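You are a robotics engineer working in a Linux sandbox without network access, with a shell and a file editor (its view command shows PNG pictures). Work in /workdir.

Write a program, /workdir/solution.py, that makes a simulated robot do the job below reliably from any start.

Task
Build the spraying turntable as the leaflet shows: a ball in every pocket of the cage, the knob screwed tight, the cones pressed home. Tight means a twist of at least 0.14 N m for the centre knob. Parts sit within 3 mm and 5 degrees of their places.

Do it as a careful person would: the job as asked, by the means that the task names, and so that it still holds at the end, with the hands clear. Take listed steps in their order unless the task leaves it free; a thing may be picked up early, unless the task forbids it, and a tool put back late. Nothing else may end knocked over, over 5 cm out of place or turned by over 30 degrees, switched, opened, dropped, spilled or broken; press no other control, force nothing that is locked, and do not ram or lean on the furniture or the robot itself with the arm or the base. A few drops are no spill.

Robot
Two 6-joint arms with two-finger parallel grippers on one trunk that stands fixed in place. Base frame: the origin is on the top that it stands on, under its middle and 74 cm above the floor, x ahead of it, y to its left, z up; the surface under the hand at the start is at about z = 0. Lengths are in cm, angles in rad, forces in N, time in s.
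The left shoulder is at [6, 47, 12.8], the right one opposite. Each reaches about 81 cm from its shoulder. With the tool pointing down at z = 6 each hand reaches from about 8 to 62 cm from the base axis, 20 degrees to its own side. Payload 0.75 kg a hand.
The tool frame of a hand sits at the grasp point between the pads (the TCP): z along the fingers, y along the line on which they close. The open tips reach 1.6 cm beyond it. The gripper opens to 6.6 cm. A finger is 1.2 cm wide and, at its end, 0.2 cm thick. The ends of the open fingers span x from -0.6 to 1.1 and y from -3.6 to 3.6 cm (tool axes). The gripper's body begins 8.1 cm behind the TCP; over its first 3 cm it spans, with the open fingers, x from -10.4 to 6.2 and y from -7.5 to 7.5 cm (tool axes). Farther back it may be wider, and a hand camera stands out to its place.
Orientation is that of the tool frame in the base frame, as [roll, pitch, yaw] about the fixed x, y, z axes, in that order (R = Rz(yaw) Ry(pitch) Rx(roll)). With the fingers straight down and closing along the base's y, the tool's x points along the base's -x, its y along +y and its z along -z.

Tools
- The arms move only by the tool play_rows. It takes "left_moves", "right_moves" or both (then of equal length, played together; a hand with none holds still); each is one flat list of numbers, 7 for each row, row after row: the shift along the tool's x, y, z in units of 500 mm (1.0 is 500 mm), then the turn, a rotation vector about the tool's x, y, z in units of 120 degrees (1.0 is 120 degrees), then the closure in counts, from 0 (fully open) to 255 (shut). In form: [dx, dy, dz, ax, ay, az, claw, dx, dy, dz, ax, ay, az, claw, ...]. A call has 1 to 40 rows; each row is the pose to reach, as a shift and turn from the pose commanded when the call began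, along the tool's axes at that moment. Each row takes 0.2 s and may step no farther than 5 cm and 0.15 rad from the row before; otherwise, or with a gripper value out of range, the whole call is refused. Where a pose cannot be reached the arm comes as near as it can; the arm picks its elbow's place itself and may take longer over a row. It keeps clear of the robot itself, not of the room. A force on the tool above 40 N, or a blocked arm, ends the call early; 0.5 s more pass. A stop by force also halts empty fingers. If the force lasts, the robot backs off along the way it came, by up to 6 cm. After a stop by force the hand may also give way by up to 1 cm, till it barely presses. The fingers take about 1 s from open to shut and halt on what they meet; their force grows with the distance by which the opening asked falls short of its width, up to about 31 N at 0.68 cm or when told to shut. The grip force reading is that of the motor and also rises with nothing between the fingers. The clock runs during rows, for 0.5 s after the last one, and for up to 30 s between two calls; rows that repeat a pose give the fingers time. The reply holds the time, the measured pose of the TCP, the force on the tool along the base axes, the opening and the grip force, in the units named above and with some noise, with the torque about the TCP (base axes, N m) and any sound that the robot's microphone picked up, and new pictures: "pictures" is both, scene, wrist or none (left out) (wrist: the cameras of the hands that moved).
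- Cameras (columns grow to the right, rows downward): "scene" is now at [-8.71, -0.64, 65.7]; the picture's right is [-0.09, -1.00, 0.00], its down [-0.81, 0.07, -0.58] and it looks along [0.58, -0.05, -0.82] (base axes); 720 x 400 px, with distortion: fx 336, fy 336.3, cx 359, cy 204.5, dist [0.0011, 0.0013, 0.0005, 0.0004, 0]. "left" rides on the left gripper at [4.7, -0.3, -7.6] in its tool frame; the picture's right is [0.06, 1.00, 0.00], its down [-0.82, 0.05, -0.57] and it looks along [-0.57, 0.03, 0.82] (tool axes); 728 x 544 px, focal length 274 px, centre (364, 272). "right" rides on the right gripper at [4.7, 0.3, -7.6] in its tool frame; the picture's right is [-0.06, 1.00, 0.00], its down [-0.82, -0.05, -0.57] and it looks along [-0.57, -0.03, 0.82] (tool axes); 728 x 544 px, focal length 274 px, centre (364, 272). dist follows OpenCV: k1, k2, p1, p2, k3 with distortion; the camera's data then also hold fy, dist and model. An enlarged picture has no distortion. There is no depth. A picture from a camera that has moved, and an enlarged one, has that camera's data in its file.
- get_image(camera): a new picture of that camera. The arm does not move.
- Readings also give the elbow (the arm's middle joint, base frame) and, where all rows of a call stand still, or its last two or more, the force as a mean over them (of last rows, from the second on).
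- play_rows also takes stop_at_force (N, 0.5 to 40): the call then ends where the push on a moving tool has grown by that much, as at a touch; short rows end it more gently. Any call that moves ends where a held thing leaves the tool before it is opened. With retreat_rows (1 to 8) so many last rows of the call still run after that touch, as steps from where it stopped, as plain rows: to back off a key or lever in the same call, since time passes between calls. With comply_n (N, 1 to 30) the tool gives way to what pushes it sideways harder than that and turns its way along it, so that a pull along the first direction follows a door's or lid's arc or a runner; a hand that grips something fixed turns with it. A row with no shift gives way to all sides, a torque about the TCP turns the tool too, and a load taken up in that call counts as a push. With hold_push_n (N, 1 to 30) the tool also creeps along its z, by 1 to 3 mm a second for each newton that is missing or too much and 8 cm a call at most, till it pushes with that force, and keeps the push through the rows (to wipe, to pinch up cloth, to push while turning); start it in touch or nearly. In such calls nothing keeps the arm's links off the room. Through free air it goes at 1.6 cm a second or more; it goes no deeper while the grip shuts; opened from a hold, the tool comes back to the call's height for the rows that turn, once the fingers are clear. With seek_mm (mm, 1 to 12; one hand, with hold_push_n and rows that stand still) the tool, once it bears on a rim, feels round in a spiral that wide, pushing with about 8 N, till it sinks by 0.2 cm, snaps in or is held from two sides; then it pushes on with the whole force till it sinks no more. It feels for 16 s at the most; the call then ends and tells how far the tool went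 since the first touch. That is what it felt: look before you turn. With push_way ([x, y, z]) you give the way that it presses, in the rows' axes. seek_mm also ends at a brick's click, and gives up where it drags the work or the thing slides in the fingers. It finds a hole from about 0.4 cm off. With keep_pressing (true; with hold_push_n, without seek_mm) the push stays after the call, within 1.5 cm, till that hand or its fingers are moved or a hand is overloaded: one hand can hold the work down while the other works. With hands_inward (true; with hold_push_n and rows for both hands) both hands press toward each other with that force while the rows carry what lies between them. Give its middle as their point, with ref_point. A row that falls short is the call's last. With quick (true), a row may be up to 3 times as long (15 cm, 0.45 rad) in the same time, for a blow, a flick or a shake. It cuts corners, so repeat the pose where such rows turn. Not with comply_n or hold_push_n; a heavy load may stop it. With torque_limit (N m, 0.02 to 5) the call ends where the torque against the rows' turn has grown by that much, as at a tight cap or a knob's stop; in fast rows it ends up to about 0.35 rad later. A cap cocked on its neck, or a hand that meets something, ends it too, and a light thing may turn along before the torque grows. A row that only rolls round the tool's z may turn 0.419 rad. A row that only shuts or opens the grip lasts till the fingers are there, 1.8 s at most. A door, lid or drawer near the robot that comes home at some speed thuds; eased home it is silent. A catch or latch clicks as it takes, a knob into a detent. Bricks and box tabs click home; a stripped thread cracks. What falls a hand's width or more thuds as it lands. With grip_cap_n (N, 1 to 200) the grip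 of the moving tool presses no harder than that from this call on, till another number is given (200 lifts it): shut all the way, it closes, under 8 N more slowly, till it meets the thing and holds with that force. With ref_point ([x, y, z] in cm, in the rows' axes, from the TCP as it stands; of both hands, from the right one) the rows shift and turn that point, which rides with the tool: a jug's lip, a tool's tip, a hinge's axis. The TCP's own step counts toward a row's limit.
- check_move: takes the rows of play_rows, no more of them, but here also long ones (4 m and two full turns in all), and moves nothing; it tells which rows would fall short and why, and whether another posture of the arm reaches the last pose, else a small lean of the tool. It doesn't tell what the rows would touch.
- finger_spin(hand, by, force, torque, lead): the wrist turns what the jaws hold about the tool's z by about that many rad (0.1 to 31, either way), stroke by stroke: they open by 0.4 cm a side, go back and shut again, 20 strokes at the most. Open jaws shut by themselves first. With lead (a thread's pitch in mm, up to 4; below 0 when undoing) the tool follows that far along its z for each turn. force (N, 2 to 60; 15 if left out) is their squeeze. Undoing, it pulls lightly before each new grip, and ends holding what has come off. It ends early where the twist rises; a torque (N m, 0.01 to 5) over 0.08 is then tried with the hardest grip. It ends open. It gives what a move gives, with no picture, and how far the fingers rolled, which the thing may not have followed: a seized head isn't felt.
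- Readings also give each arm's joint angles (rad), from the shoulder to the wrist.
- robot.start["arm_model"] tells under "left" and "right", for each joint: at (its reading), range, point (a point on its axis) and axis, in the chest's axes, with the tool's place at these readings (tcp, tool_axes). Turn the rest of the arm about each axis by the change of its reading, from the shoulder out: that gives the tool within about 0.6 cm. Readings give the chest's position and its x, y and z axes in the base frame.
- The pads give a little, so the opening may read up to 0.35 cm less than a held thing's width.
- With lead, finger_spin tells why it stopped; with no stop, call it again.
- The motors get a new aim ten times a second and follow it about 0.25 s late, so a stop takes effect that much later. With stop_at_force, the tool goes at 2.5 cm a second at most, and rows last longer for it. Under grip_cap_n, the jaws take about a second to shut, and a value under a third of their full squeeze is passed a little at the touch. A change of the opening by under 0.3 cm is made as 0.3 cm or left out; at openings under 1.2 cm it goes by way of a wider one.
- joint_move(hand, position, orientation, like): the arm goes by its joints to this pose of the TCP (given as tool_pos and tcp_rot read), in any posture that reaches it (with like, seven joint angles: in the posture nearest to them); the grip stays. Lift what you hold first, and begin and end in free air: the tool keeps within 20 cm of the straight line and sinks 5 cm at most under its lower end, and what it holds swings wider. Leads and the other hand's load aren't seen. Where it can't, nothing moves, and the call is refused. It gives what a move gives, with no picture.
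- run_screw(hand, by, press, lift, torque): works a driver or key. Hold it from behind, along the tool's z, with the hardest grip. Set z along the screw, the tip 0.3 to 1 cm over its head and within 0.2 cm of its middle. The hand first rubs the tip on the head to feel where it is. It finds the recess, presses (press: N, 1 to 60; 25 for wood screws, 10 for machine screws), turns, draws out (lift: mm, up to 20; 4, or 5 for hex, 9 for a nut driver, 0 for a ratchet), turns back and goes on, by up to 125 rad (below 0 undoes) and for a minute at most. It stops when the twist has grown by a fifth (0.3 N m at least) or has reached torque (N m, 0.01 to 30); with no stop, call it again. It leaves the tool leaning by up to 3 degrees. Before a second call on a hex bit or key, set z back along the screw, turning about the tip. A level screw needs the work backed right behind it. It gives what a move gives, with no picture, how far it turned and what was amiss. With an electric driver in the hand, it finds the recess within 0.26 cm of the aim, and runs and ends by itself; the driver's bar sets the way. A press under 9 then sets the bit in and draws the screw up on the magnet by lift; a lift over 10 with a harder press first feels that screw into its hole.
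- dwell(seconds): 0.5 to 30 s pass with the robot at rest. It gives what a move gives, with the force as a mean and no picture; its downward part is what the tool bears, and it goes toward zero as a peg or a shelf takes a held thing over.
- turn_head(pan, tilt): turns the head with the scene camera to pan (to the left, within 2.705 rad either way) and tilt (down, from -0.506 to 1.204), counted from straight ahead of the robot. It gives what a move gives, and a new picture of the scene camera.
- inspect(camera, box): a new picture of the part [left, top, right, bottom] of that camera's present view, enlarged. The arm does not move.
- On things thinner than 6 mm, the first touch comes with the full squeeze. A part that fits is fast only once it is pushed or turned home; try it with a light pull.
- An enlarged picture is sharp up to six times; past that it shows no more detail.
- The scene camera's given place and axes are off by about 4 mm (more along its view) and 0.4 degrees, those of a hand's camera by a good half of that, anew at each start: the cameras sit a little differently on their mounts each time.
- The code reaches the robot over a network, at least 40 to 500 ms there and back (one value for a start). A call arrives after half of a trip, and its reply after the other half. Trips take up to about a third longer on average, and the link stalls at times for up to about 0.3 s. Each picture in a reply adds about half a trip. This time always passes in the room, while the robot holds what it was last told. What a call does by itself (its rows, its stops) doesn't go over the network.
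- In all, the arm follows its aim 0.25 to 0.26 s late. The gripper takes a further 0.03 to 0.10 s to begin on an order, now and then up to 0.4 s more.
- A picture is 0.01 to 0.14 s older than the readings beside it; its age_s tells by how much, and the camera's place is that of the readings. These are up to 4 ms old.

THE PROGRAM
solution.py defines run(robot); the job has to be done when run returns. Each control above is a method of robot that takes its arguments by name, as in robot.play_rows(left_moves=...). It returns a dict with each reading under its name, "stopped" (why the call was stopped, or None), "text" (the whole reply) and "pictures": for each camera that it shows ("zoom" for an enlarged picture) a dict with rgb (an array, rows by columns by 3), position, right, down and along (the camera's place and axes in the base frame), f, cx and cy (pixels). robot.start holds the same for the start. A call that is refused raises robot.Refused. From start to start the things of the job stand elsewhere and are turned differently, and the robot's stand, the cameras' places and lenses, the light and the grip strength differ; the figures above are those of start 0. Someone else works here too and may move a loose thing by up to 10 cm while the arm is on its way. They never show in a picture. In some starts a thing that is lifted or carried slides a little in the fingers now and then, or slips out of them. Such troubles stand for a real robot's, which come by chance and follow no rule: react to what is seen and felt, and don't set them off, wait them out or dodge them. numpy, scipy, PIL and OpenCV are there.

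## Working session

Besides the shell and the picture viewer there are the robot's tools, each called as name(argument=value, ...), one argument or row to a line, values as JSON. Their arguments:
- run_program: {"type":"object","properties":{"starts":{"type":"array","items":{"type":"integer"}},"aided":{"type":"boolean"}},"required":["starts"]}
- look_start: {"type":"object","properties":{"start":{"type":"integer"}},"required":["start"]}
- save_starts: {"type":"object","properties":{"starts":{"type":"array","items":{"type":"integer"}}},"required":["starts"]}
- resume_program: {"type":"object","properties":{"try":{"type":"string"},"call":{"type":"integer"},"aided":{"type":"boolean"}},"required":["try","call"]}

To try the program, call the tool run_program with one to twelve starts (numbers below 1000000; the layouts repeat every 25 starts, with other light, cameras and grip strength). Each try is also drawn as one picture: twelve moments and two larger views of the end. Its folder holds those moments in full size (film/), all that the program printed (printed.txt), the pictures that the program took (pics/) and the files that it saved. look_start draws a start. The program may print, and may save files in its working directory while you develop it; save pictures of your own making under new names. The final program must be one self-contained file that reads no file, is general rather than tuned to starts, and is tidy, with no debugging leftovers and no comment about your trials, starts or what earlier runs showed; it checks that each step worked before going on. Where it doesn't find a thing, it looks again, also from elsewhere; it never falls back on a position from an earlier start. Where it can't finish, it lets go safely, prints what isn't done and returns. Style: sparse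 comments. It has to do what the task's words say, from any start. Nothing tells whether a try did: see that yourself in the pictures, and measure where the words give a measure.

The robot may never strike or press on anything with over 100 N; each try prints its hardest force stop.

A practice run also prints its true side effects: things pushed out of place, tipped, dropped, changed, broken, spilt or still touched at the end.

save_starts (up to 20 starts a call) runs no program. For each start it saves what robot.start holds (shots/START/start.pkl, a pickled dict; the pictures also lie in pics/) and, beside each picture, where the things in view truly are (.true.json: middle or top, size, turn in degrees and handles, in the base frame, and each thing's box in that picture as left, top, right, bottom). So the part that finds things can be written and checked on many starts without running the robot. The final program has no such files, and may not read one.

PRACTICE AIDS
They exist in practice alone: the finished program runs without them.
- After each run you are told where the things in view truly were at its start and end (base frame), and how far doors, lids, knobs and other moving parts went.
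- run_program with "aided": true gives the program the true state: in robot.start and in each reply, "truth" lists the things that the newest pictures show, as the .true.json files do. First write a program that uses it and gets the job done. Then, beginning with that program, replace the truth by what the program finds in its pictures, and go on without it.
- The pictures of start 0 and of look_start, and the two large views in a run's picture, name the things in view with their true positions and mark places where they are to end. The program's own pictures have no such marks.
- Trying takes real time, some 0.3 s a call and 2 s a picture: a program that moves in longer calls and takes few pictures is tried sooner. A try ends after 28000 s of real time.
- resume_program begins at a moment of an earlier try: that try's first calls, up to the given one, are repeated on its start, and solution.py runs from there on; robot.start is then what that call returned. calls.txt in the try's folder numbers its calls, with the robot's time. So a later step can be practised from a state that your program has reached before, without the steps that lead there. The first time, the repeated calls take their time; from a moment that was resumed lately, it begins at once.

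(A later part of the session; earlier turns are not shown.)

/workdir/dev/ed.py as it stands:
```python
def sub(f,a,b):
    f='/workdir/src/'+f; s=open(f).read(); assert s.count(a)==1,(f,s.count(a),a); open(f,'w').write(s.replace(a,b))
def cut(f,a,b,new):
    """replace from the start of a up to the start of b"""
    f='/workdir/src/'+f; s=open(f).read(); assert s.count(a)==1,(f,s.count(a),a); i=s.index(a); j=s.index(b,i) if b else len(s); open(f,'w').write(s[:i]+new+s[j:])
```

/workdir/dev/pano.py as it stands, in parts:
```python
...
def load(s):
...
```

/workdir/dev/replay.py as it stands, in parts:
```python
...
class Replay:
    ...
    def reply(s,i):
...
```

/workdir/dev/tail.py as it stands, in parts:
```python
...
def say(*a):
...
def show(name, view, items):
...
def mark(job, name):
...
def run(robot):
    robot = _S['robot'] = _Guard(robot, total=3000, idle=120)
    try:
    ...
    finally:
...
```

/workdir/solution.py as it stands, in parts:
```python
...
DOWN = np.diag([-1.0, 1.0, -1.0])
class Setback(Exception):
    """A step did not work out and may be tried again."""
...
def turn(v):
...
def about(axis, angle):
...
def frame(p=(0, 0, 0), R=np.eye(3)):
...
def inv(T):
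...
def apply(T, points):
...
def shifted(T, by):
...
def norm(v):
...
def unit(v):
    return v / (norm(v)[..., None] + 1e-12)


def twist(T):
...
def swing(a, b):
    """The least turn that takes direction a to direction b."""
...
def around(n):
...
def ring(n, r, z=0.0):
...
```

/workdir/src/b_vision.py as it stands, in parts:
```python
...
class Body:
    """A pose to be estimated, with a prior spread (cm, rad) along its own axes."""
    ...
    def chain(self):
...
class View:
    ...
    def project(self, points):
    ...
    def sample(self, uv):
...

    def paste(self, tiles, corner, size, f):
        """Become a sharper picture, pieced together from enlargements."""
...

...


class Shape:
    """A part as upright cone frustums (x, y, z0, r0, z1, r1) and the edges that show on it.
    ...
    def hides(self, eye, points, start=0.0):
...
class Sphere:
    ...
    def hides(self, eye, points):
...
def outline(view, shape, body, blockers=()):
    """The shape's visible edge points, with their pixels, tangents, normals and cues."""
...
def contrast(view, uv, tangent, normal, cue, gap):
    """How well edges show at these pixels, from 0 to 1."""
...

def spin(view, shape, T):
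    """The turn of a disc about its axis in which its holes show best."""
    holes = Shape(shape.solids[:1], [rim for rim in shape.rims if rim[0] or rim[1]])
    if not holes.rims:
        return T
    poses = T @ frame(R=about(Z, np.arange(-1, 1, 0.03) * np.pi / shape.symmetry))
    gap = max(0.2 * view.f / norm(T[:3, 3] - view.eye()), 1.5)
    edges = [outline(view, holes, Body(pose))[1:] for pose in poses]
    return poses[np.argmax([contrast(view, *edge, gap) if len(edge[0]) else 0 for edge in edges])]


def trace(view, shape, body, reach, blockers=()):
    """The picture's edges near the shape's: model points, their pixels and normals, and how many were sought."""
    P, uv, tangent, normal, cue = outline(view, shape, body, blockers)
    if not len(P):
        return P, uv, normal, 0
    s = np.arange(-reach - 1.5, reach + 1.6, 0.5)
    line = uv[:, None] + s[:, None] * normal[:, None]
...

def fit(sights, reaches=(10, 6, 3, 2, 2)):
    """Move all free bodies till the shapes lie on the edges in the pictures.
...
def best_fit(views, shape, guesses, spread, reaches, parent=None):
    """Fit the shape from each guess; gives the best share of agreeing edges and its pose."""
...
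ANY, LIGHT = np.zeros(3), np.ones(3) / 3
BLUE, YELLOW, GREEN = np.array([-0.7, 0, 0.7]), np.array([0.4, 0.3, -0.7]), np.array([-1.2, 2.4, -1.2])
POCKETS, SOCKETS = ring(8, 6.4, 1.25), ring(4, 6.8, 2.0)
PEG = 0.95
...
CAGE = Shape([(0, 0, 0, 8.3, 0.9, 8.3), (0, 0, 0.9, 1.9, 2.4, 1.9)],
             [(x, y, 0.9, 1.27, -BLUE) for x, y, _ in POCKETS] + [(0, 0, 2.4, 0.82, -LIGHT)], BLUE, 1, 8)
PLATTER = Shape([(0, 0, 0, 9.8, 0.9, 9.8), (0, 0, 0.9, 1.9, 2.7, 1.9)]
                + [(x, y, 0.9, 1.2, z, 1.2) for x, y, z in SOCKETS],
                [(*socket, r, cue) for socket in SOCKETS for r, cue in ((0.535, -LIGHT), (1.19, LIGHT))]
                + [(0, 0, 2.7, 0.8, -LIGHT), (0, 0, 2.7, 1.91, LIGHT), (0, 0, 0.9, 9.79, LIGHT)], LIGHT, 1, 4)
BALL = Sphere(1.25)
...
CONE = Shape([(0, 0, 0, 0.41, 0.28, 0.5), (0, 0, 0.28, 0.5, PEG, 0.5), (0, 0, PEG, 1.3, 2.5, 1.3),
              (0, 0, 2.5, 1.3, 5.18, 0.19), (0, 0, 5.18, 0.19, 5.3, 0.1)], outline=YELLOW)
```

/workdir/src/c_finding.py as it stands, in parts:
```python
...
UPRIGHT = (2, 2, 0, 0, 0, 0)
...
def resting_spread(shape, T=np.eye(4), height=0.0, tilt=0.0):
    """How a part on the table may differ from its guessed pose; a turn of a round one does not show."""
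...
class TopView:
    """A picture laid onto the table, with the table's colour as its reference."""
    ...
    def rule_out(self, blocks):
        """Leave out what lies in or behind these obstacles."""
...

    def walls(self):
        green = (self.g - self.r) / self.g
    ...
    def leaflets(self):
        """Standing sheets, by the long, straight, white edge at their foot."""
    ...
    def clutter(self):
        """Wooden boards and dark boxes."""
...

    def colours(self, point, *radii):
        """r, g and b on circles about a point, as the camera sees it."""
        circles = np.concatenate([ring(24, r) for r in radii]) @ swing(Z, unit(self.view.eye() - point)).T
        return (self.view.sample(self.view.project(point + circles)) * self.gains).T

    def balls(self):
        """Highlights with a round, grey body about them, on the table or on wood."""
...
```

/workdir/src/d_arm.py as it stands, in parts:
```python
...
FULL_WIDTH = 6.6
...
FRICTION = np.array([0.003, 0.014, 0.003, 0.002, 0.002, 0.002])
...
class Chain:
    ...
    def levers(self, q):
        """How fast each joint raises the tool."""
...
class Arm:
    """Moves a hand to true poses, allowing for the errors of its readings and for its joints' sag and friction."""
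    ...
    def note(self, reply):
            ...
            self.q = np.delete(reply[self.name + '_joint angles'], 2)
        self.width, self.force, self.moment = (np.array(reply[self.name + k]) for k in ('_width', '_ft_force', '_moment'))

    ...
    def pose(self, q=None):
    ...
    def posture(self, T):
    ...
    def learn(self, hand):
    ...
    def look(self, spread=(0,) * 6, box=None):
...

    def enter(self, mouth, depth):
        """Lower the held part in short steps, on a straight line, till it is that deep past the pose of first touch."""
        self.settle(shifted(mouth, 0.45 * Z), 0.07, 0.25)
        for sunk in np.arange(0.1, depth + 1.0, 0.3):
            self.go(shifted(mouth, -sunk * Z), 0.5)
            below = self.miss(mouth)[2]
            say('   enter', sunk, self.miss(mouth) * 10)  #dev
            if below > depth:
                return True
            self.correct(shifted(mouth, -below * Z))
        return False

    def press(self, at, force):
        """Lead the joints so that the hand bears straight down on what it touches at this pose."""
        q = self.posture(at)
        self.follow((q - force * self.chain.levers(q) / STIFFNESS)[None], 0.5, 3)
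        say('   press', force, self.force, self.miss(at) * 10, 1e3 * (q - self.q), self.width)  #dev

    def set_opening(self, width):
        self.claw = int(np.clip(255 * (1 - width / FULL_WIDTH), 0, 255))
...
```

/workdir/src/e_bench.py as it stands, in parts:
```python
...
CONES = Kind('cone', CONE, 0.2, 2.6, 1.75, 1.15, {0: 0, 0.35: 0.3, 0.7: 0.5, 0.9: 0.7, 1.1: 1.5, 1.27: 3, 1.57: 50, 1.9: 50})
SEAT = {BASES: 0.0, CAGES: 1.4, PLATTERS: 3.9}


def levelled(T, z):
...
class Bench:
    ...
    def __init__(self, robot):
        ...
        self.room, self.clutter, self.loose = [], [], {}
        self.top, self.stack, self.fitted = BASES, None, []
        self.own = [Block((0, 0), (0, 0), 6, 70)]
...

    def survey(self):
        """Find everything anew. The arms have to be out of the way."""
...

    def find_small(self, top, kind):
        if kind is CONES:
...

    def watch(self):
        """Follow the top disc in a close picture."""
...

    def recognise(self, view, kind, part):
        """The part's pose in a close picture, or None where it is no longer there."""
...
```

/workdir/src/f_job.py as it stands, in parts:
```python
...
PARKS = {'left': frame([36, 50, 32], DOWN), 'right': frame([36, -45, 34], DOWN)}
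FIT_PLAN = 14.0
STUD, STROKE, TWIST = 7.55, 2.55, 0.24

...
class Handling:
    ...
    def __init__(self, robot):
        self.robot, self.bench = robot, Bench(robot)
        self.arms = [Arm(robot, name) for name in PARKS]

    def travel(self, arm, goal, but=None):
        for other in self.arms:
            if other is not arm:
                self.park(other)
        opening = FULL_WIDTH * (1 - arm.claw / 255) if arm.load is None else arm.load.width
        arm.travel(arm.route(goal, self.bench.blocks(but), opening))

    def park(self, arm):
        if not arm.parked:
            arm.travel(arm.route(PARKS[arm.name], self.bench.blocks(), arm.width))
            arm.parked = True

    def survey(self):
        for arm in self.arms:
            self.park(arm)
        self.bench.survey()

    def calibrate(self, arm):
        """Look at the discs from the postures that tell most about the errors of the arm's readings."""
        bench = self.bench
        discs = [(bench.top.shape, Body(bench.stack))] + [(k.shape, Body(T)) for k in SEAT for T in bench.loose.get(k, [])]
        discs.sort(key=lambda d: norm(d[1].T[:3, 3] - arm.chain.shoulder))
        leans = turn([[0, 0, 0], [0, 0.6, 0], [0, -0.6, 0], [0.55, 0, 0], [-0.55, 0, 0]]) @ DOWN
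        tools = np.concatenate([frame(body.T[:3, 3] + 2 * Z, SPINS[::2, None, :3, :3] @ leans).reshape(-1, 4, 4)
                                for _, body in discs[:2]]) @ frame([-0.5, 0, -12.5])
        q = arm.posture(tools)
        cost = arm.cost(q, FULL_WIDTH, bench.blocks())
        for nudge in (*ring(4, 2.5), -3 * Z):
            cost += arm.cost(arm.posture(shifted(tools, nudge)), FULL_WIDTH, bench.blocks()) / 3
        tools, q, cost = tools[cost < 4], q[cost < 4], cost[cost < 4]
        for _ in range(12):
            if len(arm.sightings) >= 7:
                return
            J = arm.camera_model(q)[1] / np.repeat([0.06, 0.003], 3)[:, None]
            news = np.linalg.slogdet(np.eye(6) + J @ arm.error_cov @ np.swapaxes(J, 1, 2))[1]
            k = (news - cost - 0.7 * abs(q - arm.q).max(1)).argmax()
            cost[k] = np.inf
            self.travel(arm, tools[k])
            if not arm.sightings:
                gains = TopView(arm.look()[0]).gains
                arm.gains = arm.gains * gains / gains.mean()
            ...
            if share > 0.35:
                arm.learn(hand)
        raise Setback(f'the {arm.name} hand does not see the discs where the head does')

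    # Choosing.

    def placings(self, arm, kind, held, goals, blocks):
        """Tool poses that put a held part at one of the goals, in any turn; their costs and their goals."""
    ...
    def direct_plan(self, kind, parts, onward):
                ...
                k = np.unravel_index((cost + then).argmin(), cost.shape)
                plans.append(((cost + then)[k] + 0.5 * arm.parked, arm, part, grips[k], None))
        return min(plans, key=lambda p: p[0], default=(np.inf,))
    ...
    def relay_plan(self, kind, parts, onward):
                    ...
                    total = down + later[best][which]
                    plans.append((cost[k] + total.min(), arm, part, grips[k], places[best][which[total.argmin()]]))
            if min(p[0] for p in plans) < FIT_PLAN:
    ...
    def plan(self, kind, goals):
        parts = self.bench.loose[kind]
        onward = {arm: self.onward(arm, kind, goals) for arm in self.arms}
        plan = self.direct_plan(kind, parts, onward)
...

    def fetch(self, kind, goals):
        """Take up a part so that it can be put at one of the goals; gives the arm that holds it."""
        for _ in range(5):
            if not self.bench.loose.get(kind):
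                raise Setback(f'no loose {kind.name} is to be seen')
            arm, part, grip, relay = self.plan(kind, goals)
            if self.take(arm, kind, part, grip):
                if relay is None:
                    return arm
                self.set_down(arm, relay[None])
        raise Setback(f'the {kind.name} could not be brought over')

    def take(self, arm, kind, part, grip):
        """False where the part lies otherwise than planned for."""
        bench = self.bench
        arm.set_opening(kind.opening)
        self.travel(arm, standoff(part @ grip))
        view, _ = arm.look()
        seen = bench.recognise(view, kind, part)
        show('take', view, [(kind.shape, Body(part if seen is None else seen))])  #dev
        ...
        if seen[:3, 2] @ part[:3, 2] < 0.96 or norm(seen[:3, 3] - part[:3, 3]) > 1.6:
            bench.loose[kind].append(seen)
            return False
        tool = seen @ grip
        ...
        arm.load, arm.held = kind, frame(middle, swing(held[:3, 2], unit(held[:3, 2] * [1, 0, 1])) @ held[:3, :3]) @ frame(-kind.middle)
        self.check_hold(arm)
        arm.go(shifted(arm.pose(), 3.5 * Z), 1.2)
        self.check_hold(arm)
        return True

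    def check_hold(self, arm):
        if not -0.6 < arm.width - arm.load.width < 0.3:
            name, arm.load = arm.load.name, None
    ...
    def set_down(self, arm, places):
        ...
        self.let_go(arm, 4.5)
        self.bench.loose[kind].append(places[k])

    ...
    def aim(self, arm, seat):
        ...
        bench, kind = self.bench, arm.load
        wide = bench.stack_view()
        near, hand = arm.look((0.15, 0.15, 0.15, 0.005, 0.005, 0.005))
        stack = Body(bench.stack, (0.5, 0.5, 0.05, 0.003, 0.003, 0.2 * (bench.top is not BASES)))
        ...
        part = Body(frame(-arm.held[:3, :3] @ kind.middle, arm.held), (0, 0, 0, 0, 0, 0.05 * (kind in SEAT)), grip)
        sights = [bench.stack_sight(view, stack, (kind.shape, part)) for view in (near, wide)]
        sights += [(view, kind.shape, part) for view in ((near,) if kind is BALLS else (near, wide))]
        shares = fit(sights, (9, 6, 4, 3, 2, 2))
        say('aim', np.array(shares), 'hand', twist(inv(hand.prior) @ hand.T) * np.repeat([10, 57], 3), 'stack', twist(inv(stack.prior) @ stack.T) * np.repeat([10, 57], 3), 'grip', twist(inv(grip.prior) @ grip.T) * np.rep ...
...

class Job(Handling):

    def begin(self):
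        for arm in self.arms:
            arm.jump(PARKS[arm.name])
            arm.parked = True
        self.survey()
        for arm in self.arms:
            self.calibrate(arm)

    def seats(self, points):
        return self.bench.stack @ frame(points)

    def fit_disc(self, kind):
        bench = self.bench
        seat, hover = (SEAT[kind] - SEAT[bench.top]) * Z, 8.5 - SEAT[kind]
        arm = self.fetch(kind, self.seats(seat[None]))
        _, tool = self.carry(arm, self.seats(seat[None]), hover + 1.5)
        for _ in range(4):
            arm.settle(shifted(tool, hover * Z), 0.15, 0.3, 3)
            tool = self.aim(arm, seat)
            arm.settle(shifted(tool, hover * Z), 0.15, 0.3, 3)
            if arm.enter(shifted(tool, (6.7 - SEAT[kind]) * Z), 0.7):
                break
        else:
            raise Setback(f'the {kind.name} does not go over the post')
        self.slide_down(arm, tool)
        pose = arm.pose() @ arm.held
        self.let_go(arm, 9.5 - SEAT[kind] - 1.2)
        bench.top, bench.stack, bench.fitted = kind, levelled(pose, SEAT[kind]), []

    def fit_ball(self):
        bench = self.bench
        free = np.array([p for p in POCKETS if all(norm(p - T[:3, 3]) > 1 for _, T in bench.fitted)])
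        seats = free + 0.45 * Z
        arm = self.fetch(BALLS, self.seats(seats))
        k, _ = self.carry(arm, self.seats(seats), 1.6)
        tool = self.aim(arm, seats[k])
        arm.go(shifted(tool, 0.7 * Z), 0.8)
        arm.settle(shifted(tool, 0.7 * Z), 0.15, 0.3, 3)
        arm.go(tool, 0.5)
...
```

View /workdir/m1.png

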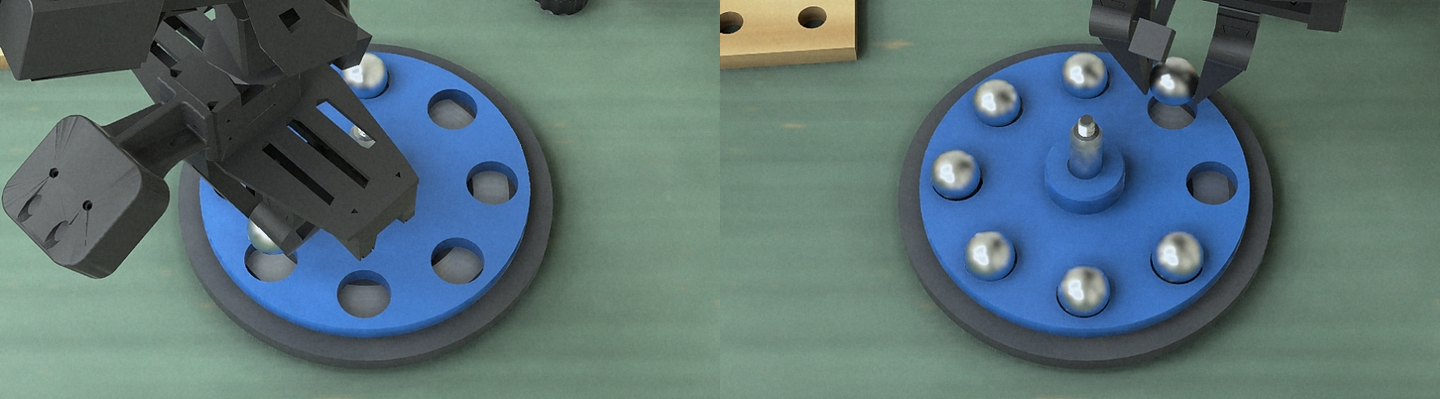

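```bash
cd /workdir && cp -r src src_bak1 && python3 - <<'EOF'
import sys; sys.path.insert(0,'dev')
from ed import *
# ---- vision
cut('b_vision.py','def spin(view','def trace(','''def spin(view, shape, T):
    """The turn of a disc about its axis in which its seats show best, empty or taken."""
    if shape not in SEATINGS:
        return T
    seats, looks = SEATINGS[shape]
    angles = around(48 * len(seats)) - np.pi / len(seats)
    gap = max(0.2 * view.f / norm(T[:3, 3] - view.eye()), 1.5)

    def score(place):
        edges = [outline(view, look, Body(place @ frame(lift * Z)))[1:] for look, lift in looks]
        return max(contrast(view, *edge, gap) if len(edge[0]) else 0 for edge in edges)

    scores = np.reshape([score(place) for place in T @ frame(R=about(Z, angles)) @ frame(seats[0])], (-1, 48))
    return T @ frame(R=about(Z, angles[np.argmax(scores.sum(0) - 0.1 * abs(angles[:48]))]))


''')
s=open('src/b_vision.py').read().rstrip('\n')+'''
POCKET = Shape([(0, 0, -1, 1.27, 0, 1.27)], [(0, 0, 0, 1.27, -BLUE)])
SOCKET = Shape([(0, 0, -1, 1.2, 0, 1.2)], [(0, 0, 0, 0.535, -LIGHT), (0, 0, 0, 1.19, LIGHT)])
SEATINGS = {CAGE: (POCKETS, [(POCKET, -0.35), (BALL, 0)]), PLATTER: (SOCKETS, [(SOCKET, 0), (CONE, 0.2 - PEG)])}
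'''
open('src/b_vision.py','w').write(s)
sub('b_vision.py','''    def paste(self, tiles''','''    def colours(self, point, *radii):
        """r, g and b on circles about a point, as the camera sees it."""
        circles = np.concatenate([ring(24, r) for r in radii]) @ swing(Z, unit(self.eye() - point)).T
        return self.sample(self.project(point + circles)).T + 1

    def paste(self, tiles''')
cut('c_finding.py','    def colours(self','    def balls(','''    def colours(self, point, *radii):
        return self.view.colours(point, *radii) * self.gains[:, None]

''')
sub('c_finding.py','''    def walls(self):''','''    def rule_out_spheres(self, centres, radii):
        eye, coarse = self.view.eye(), self.points[::4, ::4]
        for centre, radius in zip(centres, radii):
            hit = Sphere(radius).hides(eye - centre, coarse - centre) & ((coarse - eye) @ (centre - eye) > 0)
            self.free &= ~hit.repeat(4, 0).repeat(4, 1)[:len(self.x), :len(self.y)]

    def walls(self):''')
sub('b_vision.py',"    return v / (norm(v)[..., None] + 1e-12)","") if False else None
# ---- arm
sub('d_arm.py','''        self.width, self.force, self.moment =''','''        self.heard = str(reply.get('heard', ''))
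        self.width, self.force, self.moment =''')
cut('d_arm.py','    def enter(self','    def press(self','''    def enter(self, mouth, depth):
        """Lower the held part that deep past the pose of first touch, by the shoulder alone, which holds the line best."""
        q, shoulder = self.posture(mouth), np.eye(6)[1]
        dip = shoulder / -self.chain.levers(q)[1]
        self.settle(self.pose(q - 0.35 * dip), 0.06, 0.2, 5)
        say('   hover', self.miss(mouth) * 10)  #dev
        level = self.command + FRICTION * (1 - self.way) * shoulder - self.miss(mouth)[2] * dip
        self.way[1] = 1
        for sunk in depth + np.array([-0.05, 0.3, 0.6]):
            self.play(np.array([self.command, level + sunk * dip]), 0.5, 2)
            say('   enter', sunk, self.miss(mouth) * 10, self.force)  #dev
            if self.miss(mouth)[2] > depth:
                return True
        return False

''')
sub('d_arm.py','''        """Lead the joints so that the hand bears straight down on what it touches at this pose."""
        q = self.posture(at)''','''        """Lead the joints so that the hand bears straight down on what it touches, on the line through this pose."""
        q = self.posture(shifted(at, -self.miss(at)[2] * Z))''')
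sub('d_arm.py',"1e3 * (q - self.q), self.width)  #dev","1e3 * (q - self.q), self.width, self.heard)  #dev")
# ---- bench
cut('e_bench.py','    def survey(self):','    def find_small(','''    def waiting(self):
        return [kind for kind in SEAT if SEAT[kind] > SEAT[self.top]]

    def survey(self):
        """Find everything anew. The arms have to be out of the way."""
        view = self.panorama()
        top = TopView(view)
        self.room = top.walls()
        top.rule_out(self.room)
        self.room += top.leaflets()
        top.rule_out(self.room[2:])
        for kind in self.waiting()[:self.stack is not None]:
            T = self.find_disc(top, kind, SEAT[kind])
            if T is not None and norm((T - self.stack)[:2, 3]) < 1:
                self.cover(kind, T)
        discs = {k: self.find_disc(top, k, SEAT[k] * (k is self.top)) for k in [self.top] + self.waiting()}
        if self.stack is None and all(T is not None for T in discs.values()):
            bodies = {k: Body(levelled(T, 0), resting_spread(k.shape)) for k, T in discs.items()}
            self.camera.spread[:] = np.repeat([0.4, 0.007], 3)
            fit([(view, k.shape, b) for k, b in bodies.items()], (10, 6, 3, 2, 2))
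            self.camera.spread[:] = 0
            discs, top = {k: b.T for k, b in bodies.items()}, TopView(view)
            top.rule_out(self.room)
        elif self.stack is None or discs[self.top] is None:
            raise Setback('the ' + ' and the '.join(k.name for k, T in discs.items() if T is None) + ' cannot be seen')
        self.restack(discs[self.top])
        self.check_seats()
        self.loose = {k: [discs[k]] * (discs[k] is not None) for k in self.waiting()}
        top.rule_out(self.own + self.stack_blocks() + self.loose_blocks())
        self.clutter = top.clutter()
        self.loose.update({kind: self.find_small(top, kind) for kind in (BALLS, KNOBS, CONES)})
        say('survey', self.stack[:3, 3], {k.name: np.array([T[:3, 3] for T in v]) for k, v in self.loose.items()})  #dev
        show('survey', view, [(k.shape, Body(T)) for k, v in self.loose.items() for T in v] + [(self.top.shape, Body(self.stack))])  #dev

''')
cut('e_bench.py','    def watch(self):','    def recognise(','''    def cover(self, kind, T):
        self.top, self.stack, self.fitted = kind, levelled(T, SEAT[kind]), {}

    def watch(self):
        """Follow the top disc in a close picture, as far as the arms let it be seen."""
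        view, was = self.stack_view(), self.stack
        T = best_fit([view], self.top.shape, [was], UPRIGHT, (14, 9, 6))[1]
        body = Body(spin(view, self.top.shape, T), resting_spread(self.top.shape))
        share = fit(self.stack_sights(view, body), (5, 4, 3, 2, 2))[0]
        say('watch', share, twist(inv(was) @ body.T) * np.repeat([10, 57], 3))  #dev
        if share > 0.3:
            self.restack(body.T)
        return view

    def check_seats(self):
        """See which seats of the top disc are taken, and how high the knob and the cones stand."""
        view, self.fitted = self.watch(), {}
        if self.top is CAGES:
            for k, pocket in enumerate(POCKETS):
                centre = apply(self.stack, pocket)
                brow = centre + 0.8 * unit(np.cross(np.cross(view.eye() - centre, Z), view.eye() - centre))
                r, _, b = view.colours(brow, 0.08, 0.16)
                say('   pocket', k, np.median(b / r))  #dev
                if np.median(b / r) < 1.45:
                    self.fitted[BALLS, k] = frame(pocket)
        if self.top is PLATTERS:
            for key, lowest in LOWEST.items():
                kind = key[0]
                r, g, b = view.colours(apply(self.stack, lowest + kind.middle + 0.3 * Z), 0.3, 0.6)
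                guesses = [frame(lowest + z * Z) for z in (0, 0.35, 0.7)]
                share, T = best_fit([view], kind.shape, guesses, (0.1, 0.1, 0.5, 0.03, 0.03, 0), (6, 4, 2, 2), Body(self.stack))
                say('   seat', kind.name, key[1], share, (T[:3, 3] - lowest) * 10, np.median(b / r), np.median(g))  #dev
                if share > 0.4 and (np.median(b / r) < 0.5 if kind is CONES else np.median(g) < 90):
                    self.fitted[key] = T
        show('seats', view, [(k.shape, Body(self.stack @ T)) for (k, _), T in self.fitted.items()] + [(self.top.shape, Body(self.stack))])  #dev

    def proud(self, key):
        """How far the knob or a cone stands above its lowest place."""
        return self.fitted[key][2, 3] - LOWEST[key][2] if key in self.fitted else np.inf

    def stack_sights(self, view, body, *blockers):
        parts = [(kind.shape, Body(T, parent=body)) for (kind, _), T in self.fitted.items()]
        return [(view, self.top.shape, body, parts + list(blockers))] + [(view, *p, blockers) for p in parts if p[0] is CONE]

    def stack_blocks(self, but=None):
        blocks = BASES.blocks(frame(self.stack[:3, 3] * [1, 1, 0])) + self.top.blocks(self.stack)
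        return blocks + self.blocks_of([(kind, self.stack @ T) for (kind, _), T in self.fitted.items()], but)

    def loose_blocks(self, but=None):
        return self.blocks_of([(kind, T) for kind, poses in self.loose.items() for T in poses], but)

    def blocks_of(self, parts, but):
        return [b for kind, T in parts if but is None or norm((T - but)[:3, 3]) > 0.5 for b in kind.blocks(T)]

    def blocks(self, but=None):
        return self.room + self.own + self.clutter + self.stack_blocks(but) + self.loose_blocks(but)

    def remove(self, kind, part):
        self.loose[kind] = [T for T in self.loose[kind] if T is not part]

''')
sub('e_bench.py',"self.top, self.stack, self.fitted = BASES, None, []","self.top, self.stack, self.fitted = BASES, None, {}")
sub('e_bench.py','''PLATTERS: 3.9}
''','''PLATTERS: 3.9}
LOWEST = {(KNOBS, 0): 2.8 * Z, **{(CONES, k): socket - PEG * Z for k, socket in enumerate(SOCKETS)}}
''')
# ---- handling
cut('f_job.py','    def travel(self, arm, goal','    def calibrate(','''    def travel(self, arm, goal, but=None):
        for other in self.arms:
            if other is not arm:
                self.park(other)
        opening = FULL_WIDTH * (1 - arm.claw / 255) if arm.load is None else arm.load.width
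        arm.travel(arm.route(goal, self.bench.blocks(but), opening))

    def park(self, arm):
        if not arm.parked:
            arm.travel(arm.route(PARKS[arm.name], self.bench.blocks(), arm.width))
            arm.parked = True

    def withdraw(self, arm):
        """Free a hand from whatever it was at, keeping hold of a part that it carries."""
        arm.trim = np.zeros(6)
        if arm.load and not arm.holding():
            arm.load = None
        if arm.load is None and arm.claw > 250:
            arm.go(arm.pose())
            arm.grip(arm.width + 1.2)
        lowest = apply(arm.pose() @ arm.held, arm.load.bulk[:, :3])[:, 2].min() if arm.load else arm.pose()[2, 3]
        for rise in np.clip(10.5 - lowest, 0, 8) * np.array([1, 0.5]):
            if rise and not np.isnan(arm.posture(shifted(arm.pose(), rise * Z))).any():
                return arm.go(shifted(arm.pose(), rise * Z), 1.0)

    def survey(self):
        for arm in self.arms:
            if self.bench.stack is None:
                arm.jump(PARKS[arm.name])
                arm.parked = True
            elif not arm.parked:
                self.withdraw(arm)
                self.park(arm)
        self.bench.survey()

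    def search(self, kind):
        """Look over the table with the hands' cameras, beginning behind the turntable."""
        bench = self.bench
        behind = bench.stack[:3, 3] + 13 * unit((bench.stack[:3, 3] - bench.wide['position']) * [1, 1, 0])
        for x, y in [behind[:2]] + [(x, y) for y in (-25, 22, -55, 42, 0) for x in (52, 33, 16)]:
            tools = (frame([x, y, 0], SPINS) @ frame(R=turn([[0, 0.3, 0], [0, 0.7, 0]]) @ DOWN)[:, None]).reshape(-1, 4, 4)
            tools = tools @ frame([-4, 0, -20])
            costs = [arm.cost(arm.posture(tools), FULL_WIDTH, bench.blocks()) + abs(tools[:, 0, 1]) for arm in self.arms]
            which, k = np.unravel_index(np.argmin(costs), np.shape(costs))
            arm = self.arms[which]
            if costs[which][k] > 5:
                continue
            arm.set_opening(FULL_WIDTH)
            self.travel(arm, tools[k])
            top = TopView(arm.look()[0])
            top.rule_out(bench.room + bench.own + bench.stack_blocks())
            centres, radii, _ = arm.spheres(arm.q[None], FULL_WIDTH)
            top.rule_out_spheres(centres[0, :14], radii[:14] + 0.5)
            top.free &= norm(top.points - [x, y, 0]) < 22
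            found = bench.find_small(top, kind) if kind not in SEAT else [bench.find_disc(top, kind, 0)]
            bench.loose[kind] += [T for T in found if T is not None and self.doubt(T) < 12]
            say('search', kind.name, arm.name, x, y, [T[:3, 3] for T in bench.loose[kind]])  #dev
            show('search', top.view, [(kind.shape, Body(T)) for T in bench.loose[kind]])  #dev
            if self.candidates(kind):
                return
        raise Setback(f'no loose {kind.name} is to be found')

''')
sub('f_job.py','''        self.arms = [Arm(robot, name) for name in PARKS]
''','''        self.arms, self.misses = [Arm(robot, name) for name in PARKS], []
''')
sub('f_job.py','''    def placings(self''','''    def doubt(self, part):
        """A cost for places where a part was sought or gripped in vain."""
        return 6.0 * sum(norm(part[:3, 3] - place) < 1.5 for place in self.misses)

    def candidates(self, kind):
        return [T for T in self.bench.loose[kind] if self.doubt(T) < 20]

    def placings(self''')
sub('f_job.py',"plans.append(((cost + then)[k] + 0.5 * arm.parked, arm","plans.append(((cost + then)[k] + 0.5 * arm.parked + self.doubt(part), arm")
sub('f_job.py',"plans.append((cost[k] + total.min(), arm","plans.append((cost[k] + total.min() + self.doubt(part), arm")
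sub('f_job.py',"        parts = self.bench.loose[kind]\n","        parts = self.candidates(kind)[:len(goals)]\n")
cut('f_job.py','    def fetch(self','    def take(self','''    def fetch(self, kind, goals):
        """Take up a part so that it can be put at one of the goals; gives the arm that holds it."""
        for arm in self.arms:
            if arm.load is kind and self.placings(arm, kind, arm.held, goals, self.bench.blocks())[1].min() < FIT_PLAN:
                return arm
            if arm.load:
                self.set_down(arm, self.free_places(arm.load))
        for _ in range(6):
            if not self.candidates(kind):
                self.search(kind)
            arm, part, grip, relay = self.plan(kind, goals)
            if self.take(arm, kind, part, grip):
                if relay is None:
                    return arm
                self.set_down(arm, relay[None])
        raise Setback(f'the {kind.name} could not be brought over')

''')
sub('f_job.py','''        arm.set_opening(kind.opening)
        self.travel(arm, standoff(part @ grip))
        view, _ = arm.look()''','''        arm.set_opening(kind.opening)
        self.travel(arm, standoff(part @ grip))
        self.misses.append(part[:3, 3])
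        view, _ = arm.look()''')
sub('f_job.py','''            bench.loose[kind].append(seen)
            return False''','''            bench.loose[kind].insert(0, seen)
            self.misses.pop()
            return False''')
sub('f_job.py','''        self.check_hold(arm)
        return True

    def check_hold(self, arm):
        if not -0.6 < arm.width - arm.load.width < 0.3:
''','''        self.check_hold(arm)
        self.misses.pop()
        return True

    def check_hold(self, arm):
        if not arm.holding():
''')
sub('f_job.py',"        self.bench.loose[kind].append(places[k])","        self.bench.loose.setdefault(kind, []).insert(0, places[k])")
sub('d_arm.py','''    def set_opening(self''','''    def holding(self):
        return -0.6 < self.width - self.load.width < 0.3

    def set_opening(self''')
sub('f_job.py','''        wide = bench.stack_view()
''','''        self.check_hold(arm)
        wide = bench.watch()
''')
sub('f_job.py','''        sights = [bench.stack_sight(view, stack, (kind.shape, part)) for view in (near, wide)]
        sights += [(view, kind.shape, part) for view in ((near,) if kind is BALLS else (near, wide))]
''','''        sights = [bench.stack_sights(view, stack, (kind.shape, part)) for view in (near, wide)]
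        held = [(view, kind.shape, part) for view in ((near,) if kind is BALLS else (near, wide))]
        sights = [s[0] for s in sights] + held + sights[0][1:] + sights[1][1:]
''')
cut('f_job.py','class Job(Handling):',None,'''class Job(Handling):

    def __init__(self, robot):
        super().__init__(robot)
        self.fast = set()

    def seats(self, points):
        return self.bench.stack @ frame(np.reshape(points, (-1, 3)))

    def free_seats(self, kind, points):
        return [k for k in range(len(points)) if (kind, k) not in self.bench.fitted]

    def fit_disc(self, kind):
        bench = self.bench
        seat, hover = (SEAT[kind] - SEAT[bench.top]) * Z, (8.5 - SEAT[kind]) * Z
        arm = self.fetch(kind, self.seats(seat))
        _, tool = self.carry(arm, self.seats(seat), hover[2] + 1.5)
        for _ in range(4):
            arm.settle(shifted(tool, hover), 0.15, 0.3, 3)
            tool = self.aim(arm, seat)
            arm.settle(shifted(tool, hover), 0.15, 0.3, 3)
            if arm.enter(shifted(tool, (6.7 - SEAT[kind]) * Z), 0.6):
                break
        else:
            raise Setback(f'the {kind.name} does not go over the post')
        self.slide_down(arm, tool)
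        bench.cover(kind, arm.pose() @ arm.held)
        self.let_go(arm, 8.3 - SEAT[kind])

    def fit_balls(self):
        while free := self.free_seats(BALLS, POCKETS):
            mark(self, 'ball')  #dev
            seats = POCKETS[free] + 0.45 * Z
            arm = self.fetch(BALLS, self.seats(seats))
            k, _ = self.carry(arm, self.seats(seats), 1.6)
            tool = self.aim(arm, seats[k])
            arm.go(shifted(tool, 0.7 * Z), 0.8)
            arm.settle(shifted(tool, 0.7 * Z), 0.15, 0.3, 3)
            arm.go(tool, 0.5)
            say('ball down', arm.miss(tool) * 10)  #dev
            self.check_hold(arm)
            self.let_go(arm, 5)
            self.bench.fitted[BALLS, free[k]] = frame(POCKETS[free[k]])

    def come_over(self, key, leans):
        """Bring an open hand down round a part that stands on the turntable."""
        bench, kind, options = self.bench, key[0], []
        part = bench.stack @ frame(bench.fitted[key][:3, 3])
        for arm in self.arms:
            grips, cost = self.takings(arm, kind, part)
            cost = cost + leans * abs(kind.leans) + 0.5 * arm.parked
            options.append((cost.min(), arm, grips[np.unravel_index(cost.argmin(), cost.shape)]))
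        cost, arm, grip = min(options, key=lambda o: o[0])
        say('come over', cost, arm.name, 'lean', np.arccos(-grip[2, 2]))  #dev
        if cost > 45:
            raise Setback(f'no hand can get at the {kind.name} on the turntable')
        arm.set_opening(kind.opening)
        self.travel(arm, standoff(part @ grip))
        bench.watch()
        tool = frame(apply(bench.stack, bench.fitted[key][:3, 3]), part) @ grip
        arm.go(shifted(tool, 1.5 * Z))
        arm.correct(shifted(tool, 1.5 * Z))
        arm.go(tool, 0.8)
        arm.settle(tool, 0.12, 0.2, 4)
        return arm

    def fit_knob(self):
        self.tighten(self.come_over((KNOBS, 0), 200) if (KNOBS, 0) in self.bench.fitted else self.start_knob())
        self.fast.add((KNOBS, 0))

    def start_knob(self):
        """Set the knob on the stud and turn it till a light pull no longer lifts it."""
        seat = (STUD - SEAT[PLATTERS]) * Z
        arm = self.fetch(KNOBS, self.seats(seat))
        self.carry(arm, self.seats(seat), 1.8)
        for _ in range(4):
            arm.roll(-STROKE)
            tool = self.aim(arm, seat)
            arm.settle(shifted(tool, 0.8 * Z), 0.2, 0.3, 2)
            arm.enter(tool, 0.2)
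            arm.load = None
            arm.roll(STROKE, 0.3)
            low = arm.pose()
            arm.trim = np.zeros(6)
            arm.press(low, -5)
            if arm.miss(low)[2] > -0.35:
                arm.press(low, 0)
                arm.grip(KNOBS.opening)
                self.bench.fitted[KNOBS, 0] = frame(seat)
                return arm
            arm.load = KNOBS
            arm.go(shifted(low, 1.8 * Z))
        raise Setback('the knob does not take the thread')

    def tighten(self, arm):
        """Strokes of the wrist till the twist rises, then small turns till it is well past what is asked."""
        running = []
        for _ in range(14):
            arm.roll(-STROKE)
            self.bench.watch()
            upright = swing(arm.pose()[:3, 2], -Z) @ arm.pose()[:3, :3]
            arm.settle(frame([*self.bench.stack[:2, 3], 9.05], upright), 0.12, 0.2, 5)
            arm.grip(0)
            if abs(arm.width - KNOBS.width) > 0.4:
                raise Setback('the knob is not between the fingers')
            while arm.command[5] < STROKE - 0.01:
                if arm.roll(STROKE, 0.25, torque_limit=0.1):
                    running.append(arm.torque())
                    say('running', running[-1], arm.pose()[:3, 3])  #dev
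                    break
                arm.go(arm.pose())
                twists = [-1]
                for _ in range(12):
                    arm.roll(arm.command[5] + 0.04)
                    twists.append(arm.torque())
                    say('twist', arm.q[5], twists[-1])  #dev
                    if np.mean(twists[-2:]) > TWIST + np.clip(np.median(running or 0), 0, 0.1):
                        arm.roll(arm.command[5] - 0.03)
                        arm.grip(KNOBS.opening)
                        arm.go(shifted(arm.pose(), 5 * Z))
                        return
            arm.grip(KNOBS.opening)
        raise Setback('the knob does not get tight')

    def fit_cones(self):
        for _ in range(len(SOCKETS) * 2):
            mark(self, 'cone')  #dev
            standing = [key for key in self.bench.fitted if key not in self.fast]
            if standing:
                self.press_home(standing[0])
            elif free := self.free_seats(CONES, SOCKETS):
                self.set_cone(free)

    def set_cone(self, free):
        """Put a cone's peg into a socket, far enough to stand."""
        arm = self.fetch(CONES, self.seats(SOCKETS[free]))
        k = free[self.carry(arm, self.seats(SOCKETS[free]), 1.0)[0]]
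        for nudge in [0 * Z] * 3 + list(ring(5, 0.11)):
            tool = shifted(self.aim(arm, SOCKETS[k]), nudge)
            if arm.enter(tool, 0.25):
                break
            arm.go(shifted(tool, 0.6 * Z), 0.6)
        else:
            raise Setback('the cone does not go into its socket')
        self.check_hold(arm)
        for force in (4, 7, 10):
            if arm.miss(tool)[2] < 0.5:
                arm.press(tool, force)
        self.bench.fitted[CONES, k] = frame(SOCKETS[k] - min(arm.miss(tool)[2], PEG) * Z)
        arm.press(tool, 0)
        self.let_go(arm, 5)

    def press_home(self, key):
        """Take a standing cone from above, and press harder till it snaps home."""
        arm = self.come_over(key, 10)
        arm.grip(0)
        if abs(arm.width - CONES.width) > 0.4:
            raise Setback('the cone is not between the fingers')
        line, snapped = arm.pose(), False
        for force in np.arange(6, 31, 3):
            arm.press(line, force)
            snapped = 'snap' in arm.heard
            if snapped or norm(arm.force) > 34:
                break
        arm.press(line, 0)
        arm.grip(CONES.opening)
        arm.go(shifted(arm.pose(), 5 * Z))
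        self.bench.fitted[key] = frame(LOWEST[key])
        self.fast.add(key)

    def steps_left(self):
        top = self.bench.top
        steps = [('the cage on the base', top is BASES, lambda: self.fit_disc(CAGES)),
                 ('a ball in every pocket', top is not PLATTERS and self.free_seats(BALLS, POCKETS), self.fit_balls),
                 ('the platter on the balls', top is not PLATTERS, lambda: self.fit_disc(PLATTERS)),
                 ('the knob screwed tight', (KNOBS, 0) not in self.fast, self.fit_knob),
                 ('the cones pressed home', len(self.fast) < len(LOWEST), self.fit_cones)]
        return [(name, step) for name, left, step in steps if left]

    def work(self):
        """Look at how things stand and do the next open step, till none is left."""
        for _ in range(ROUNDS):
            try:
                mark(self, 'round')  #dev
                self.survey()
                self.fast = {key for key in self.fast if self.bench.proud(key) < 0.2}
                if not self.steps_left():
                    return True
                for arm in self.arms:
                    self.calibrate(arm)
                mark(self, self.steps_left()[0][0])  #dev
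                self.steps_left()[0][1]()
            except Exception as trouble:
                say('SETBACK', trouble, '' if isinstance(trouble, Setback) else _tb.format_exc())  #dev
                print('Setback:', trouble)
        return False

    def give_up(self):
        for arm in self.arms:
            try:
                self.withdraw(arm)
                if arm.load:
                    self.set_down(arm, self.free_places(arm.load))
                self.park(arm)
            except Exception as trouble:
                print('Setback:', trouble)
        print('Not done:', ', '.join(name for name, _ in self.steps_left()) or 'the last check')


def run(robot):
    job = Job(robot)
    if job.work():
        print('The turntable is built.')
    else:
        job.give_up()
''')
sub('f_job.py','FIT_PLAN = 14.0\n','FIT_PLAN, ROUNDS = 14.0, 14\n')
sub('f_job.py','''        bench = self.bench
        discs = [(bench.top.shape''','''        if len(arm.sightings) >= SIGHTINGS:
            return
        bench = self.bench
        discs = [(bench.top.shape''')
sub('f_job.py','''            if len(arm.sightings) >= 7:
                return
            J =''','''            J =''')
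sub('f_job.py','''                arm.learn(hand)
''','''                arm.learn(hand)
            if len(arm.sightings) >= SIGHTINGS:
                return
''')
sub('f_job.py','FIT_PLAN, ROUNDS = 14.0, 14\n','SIGHTINGS, FIT_PLAN, ROUNDS = 7, 14.0, 14\n')
EOF
sed -i 's/total=3000/total=4500/' dev/tail.py; python3 dev/build.py dev && grep -n "stack_sight\b\|job.begin\|\.fitted" solution.py | cut -c1-150
```

```text
944:        self.top, self.stack, self.fitted = BASES, None, {}
1045:        self.top, self.stack, self.fitted = kind, levelled(T, SEAT[kind]), {}
1060:        view, self.fitted = self.watch(), {}
1068:                    self.fitted[BALLS, k] = frame(pocket)
1077:                    self.fitted[key] = T
1078:        show('seats', view, [(k.shape, Body(self.stack @ T)) for (k, _), T in self.fitted.items()] + [(self.top.shape, Body(self.stack))])  #dev
1082:        return self.fitted[key][2, 3] - LOWEST[key][2] if key in self.fitted else np.inf
1085:        parts = [(kind.shape, Body(T, parent=body)) for (kind, _), T in self.fitted.items()]
1090:        return blocks + self.blocks_of([(kind, self.stack @ T) for (kind, _), T in self.fitted.items()], but)
1469:        return [k for k in range(len(points)) if (kind, k) not in self.bench.fitted]
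1501:            self.bench.fitted[BALLS, free[k]] = frame(POCKETS[free[k]])
1506:        part = bench.stack @ frame(bench.fitted[key][:3, 3])
1518:        tool = frame(apply(bench.stack, bench.fitted[key][:3, 3]), part) @ grip
1526:        self.tighten(self.come_over((KNOBS, 0), 200) if (KNOBS, 0) in self.bench.fitted else self.start_knob())
1547:                self.bench.fitted[KNOBS, 0] = frame(seat)
1586:            standing = [key for key in self.bench.fitted if key not in self.fast]
1607:        self.bench.fitted[CONES, k] = frame(SOCKETS[k] - min(arm.miss(tool)[2], PEG) * Z)
1626:        self.bench.fitted[key] = frame(LOWEST[key])
```

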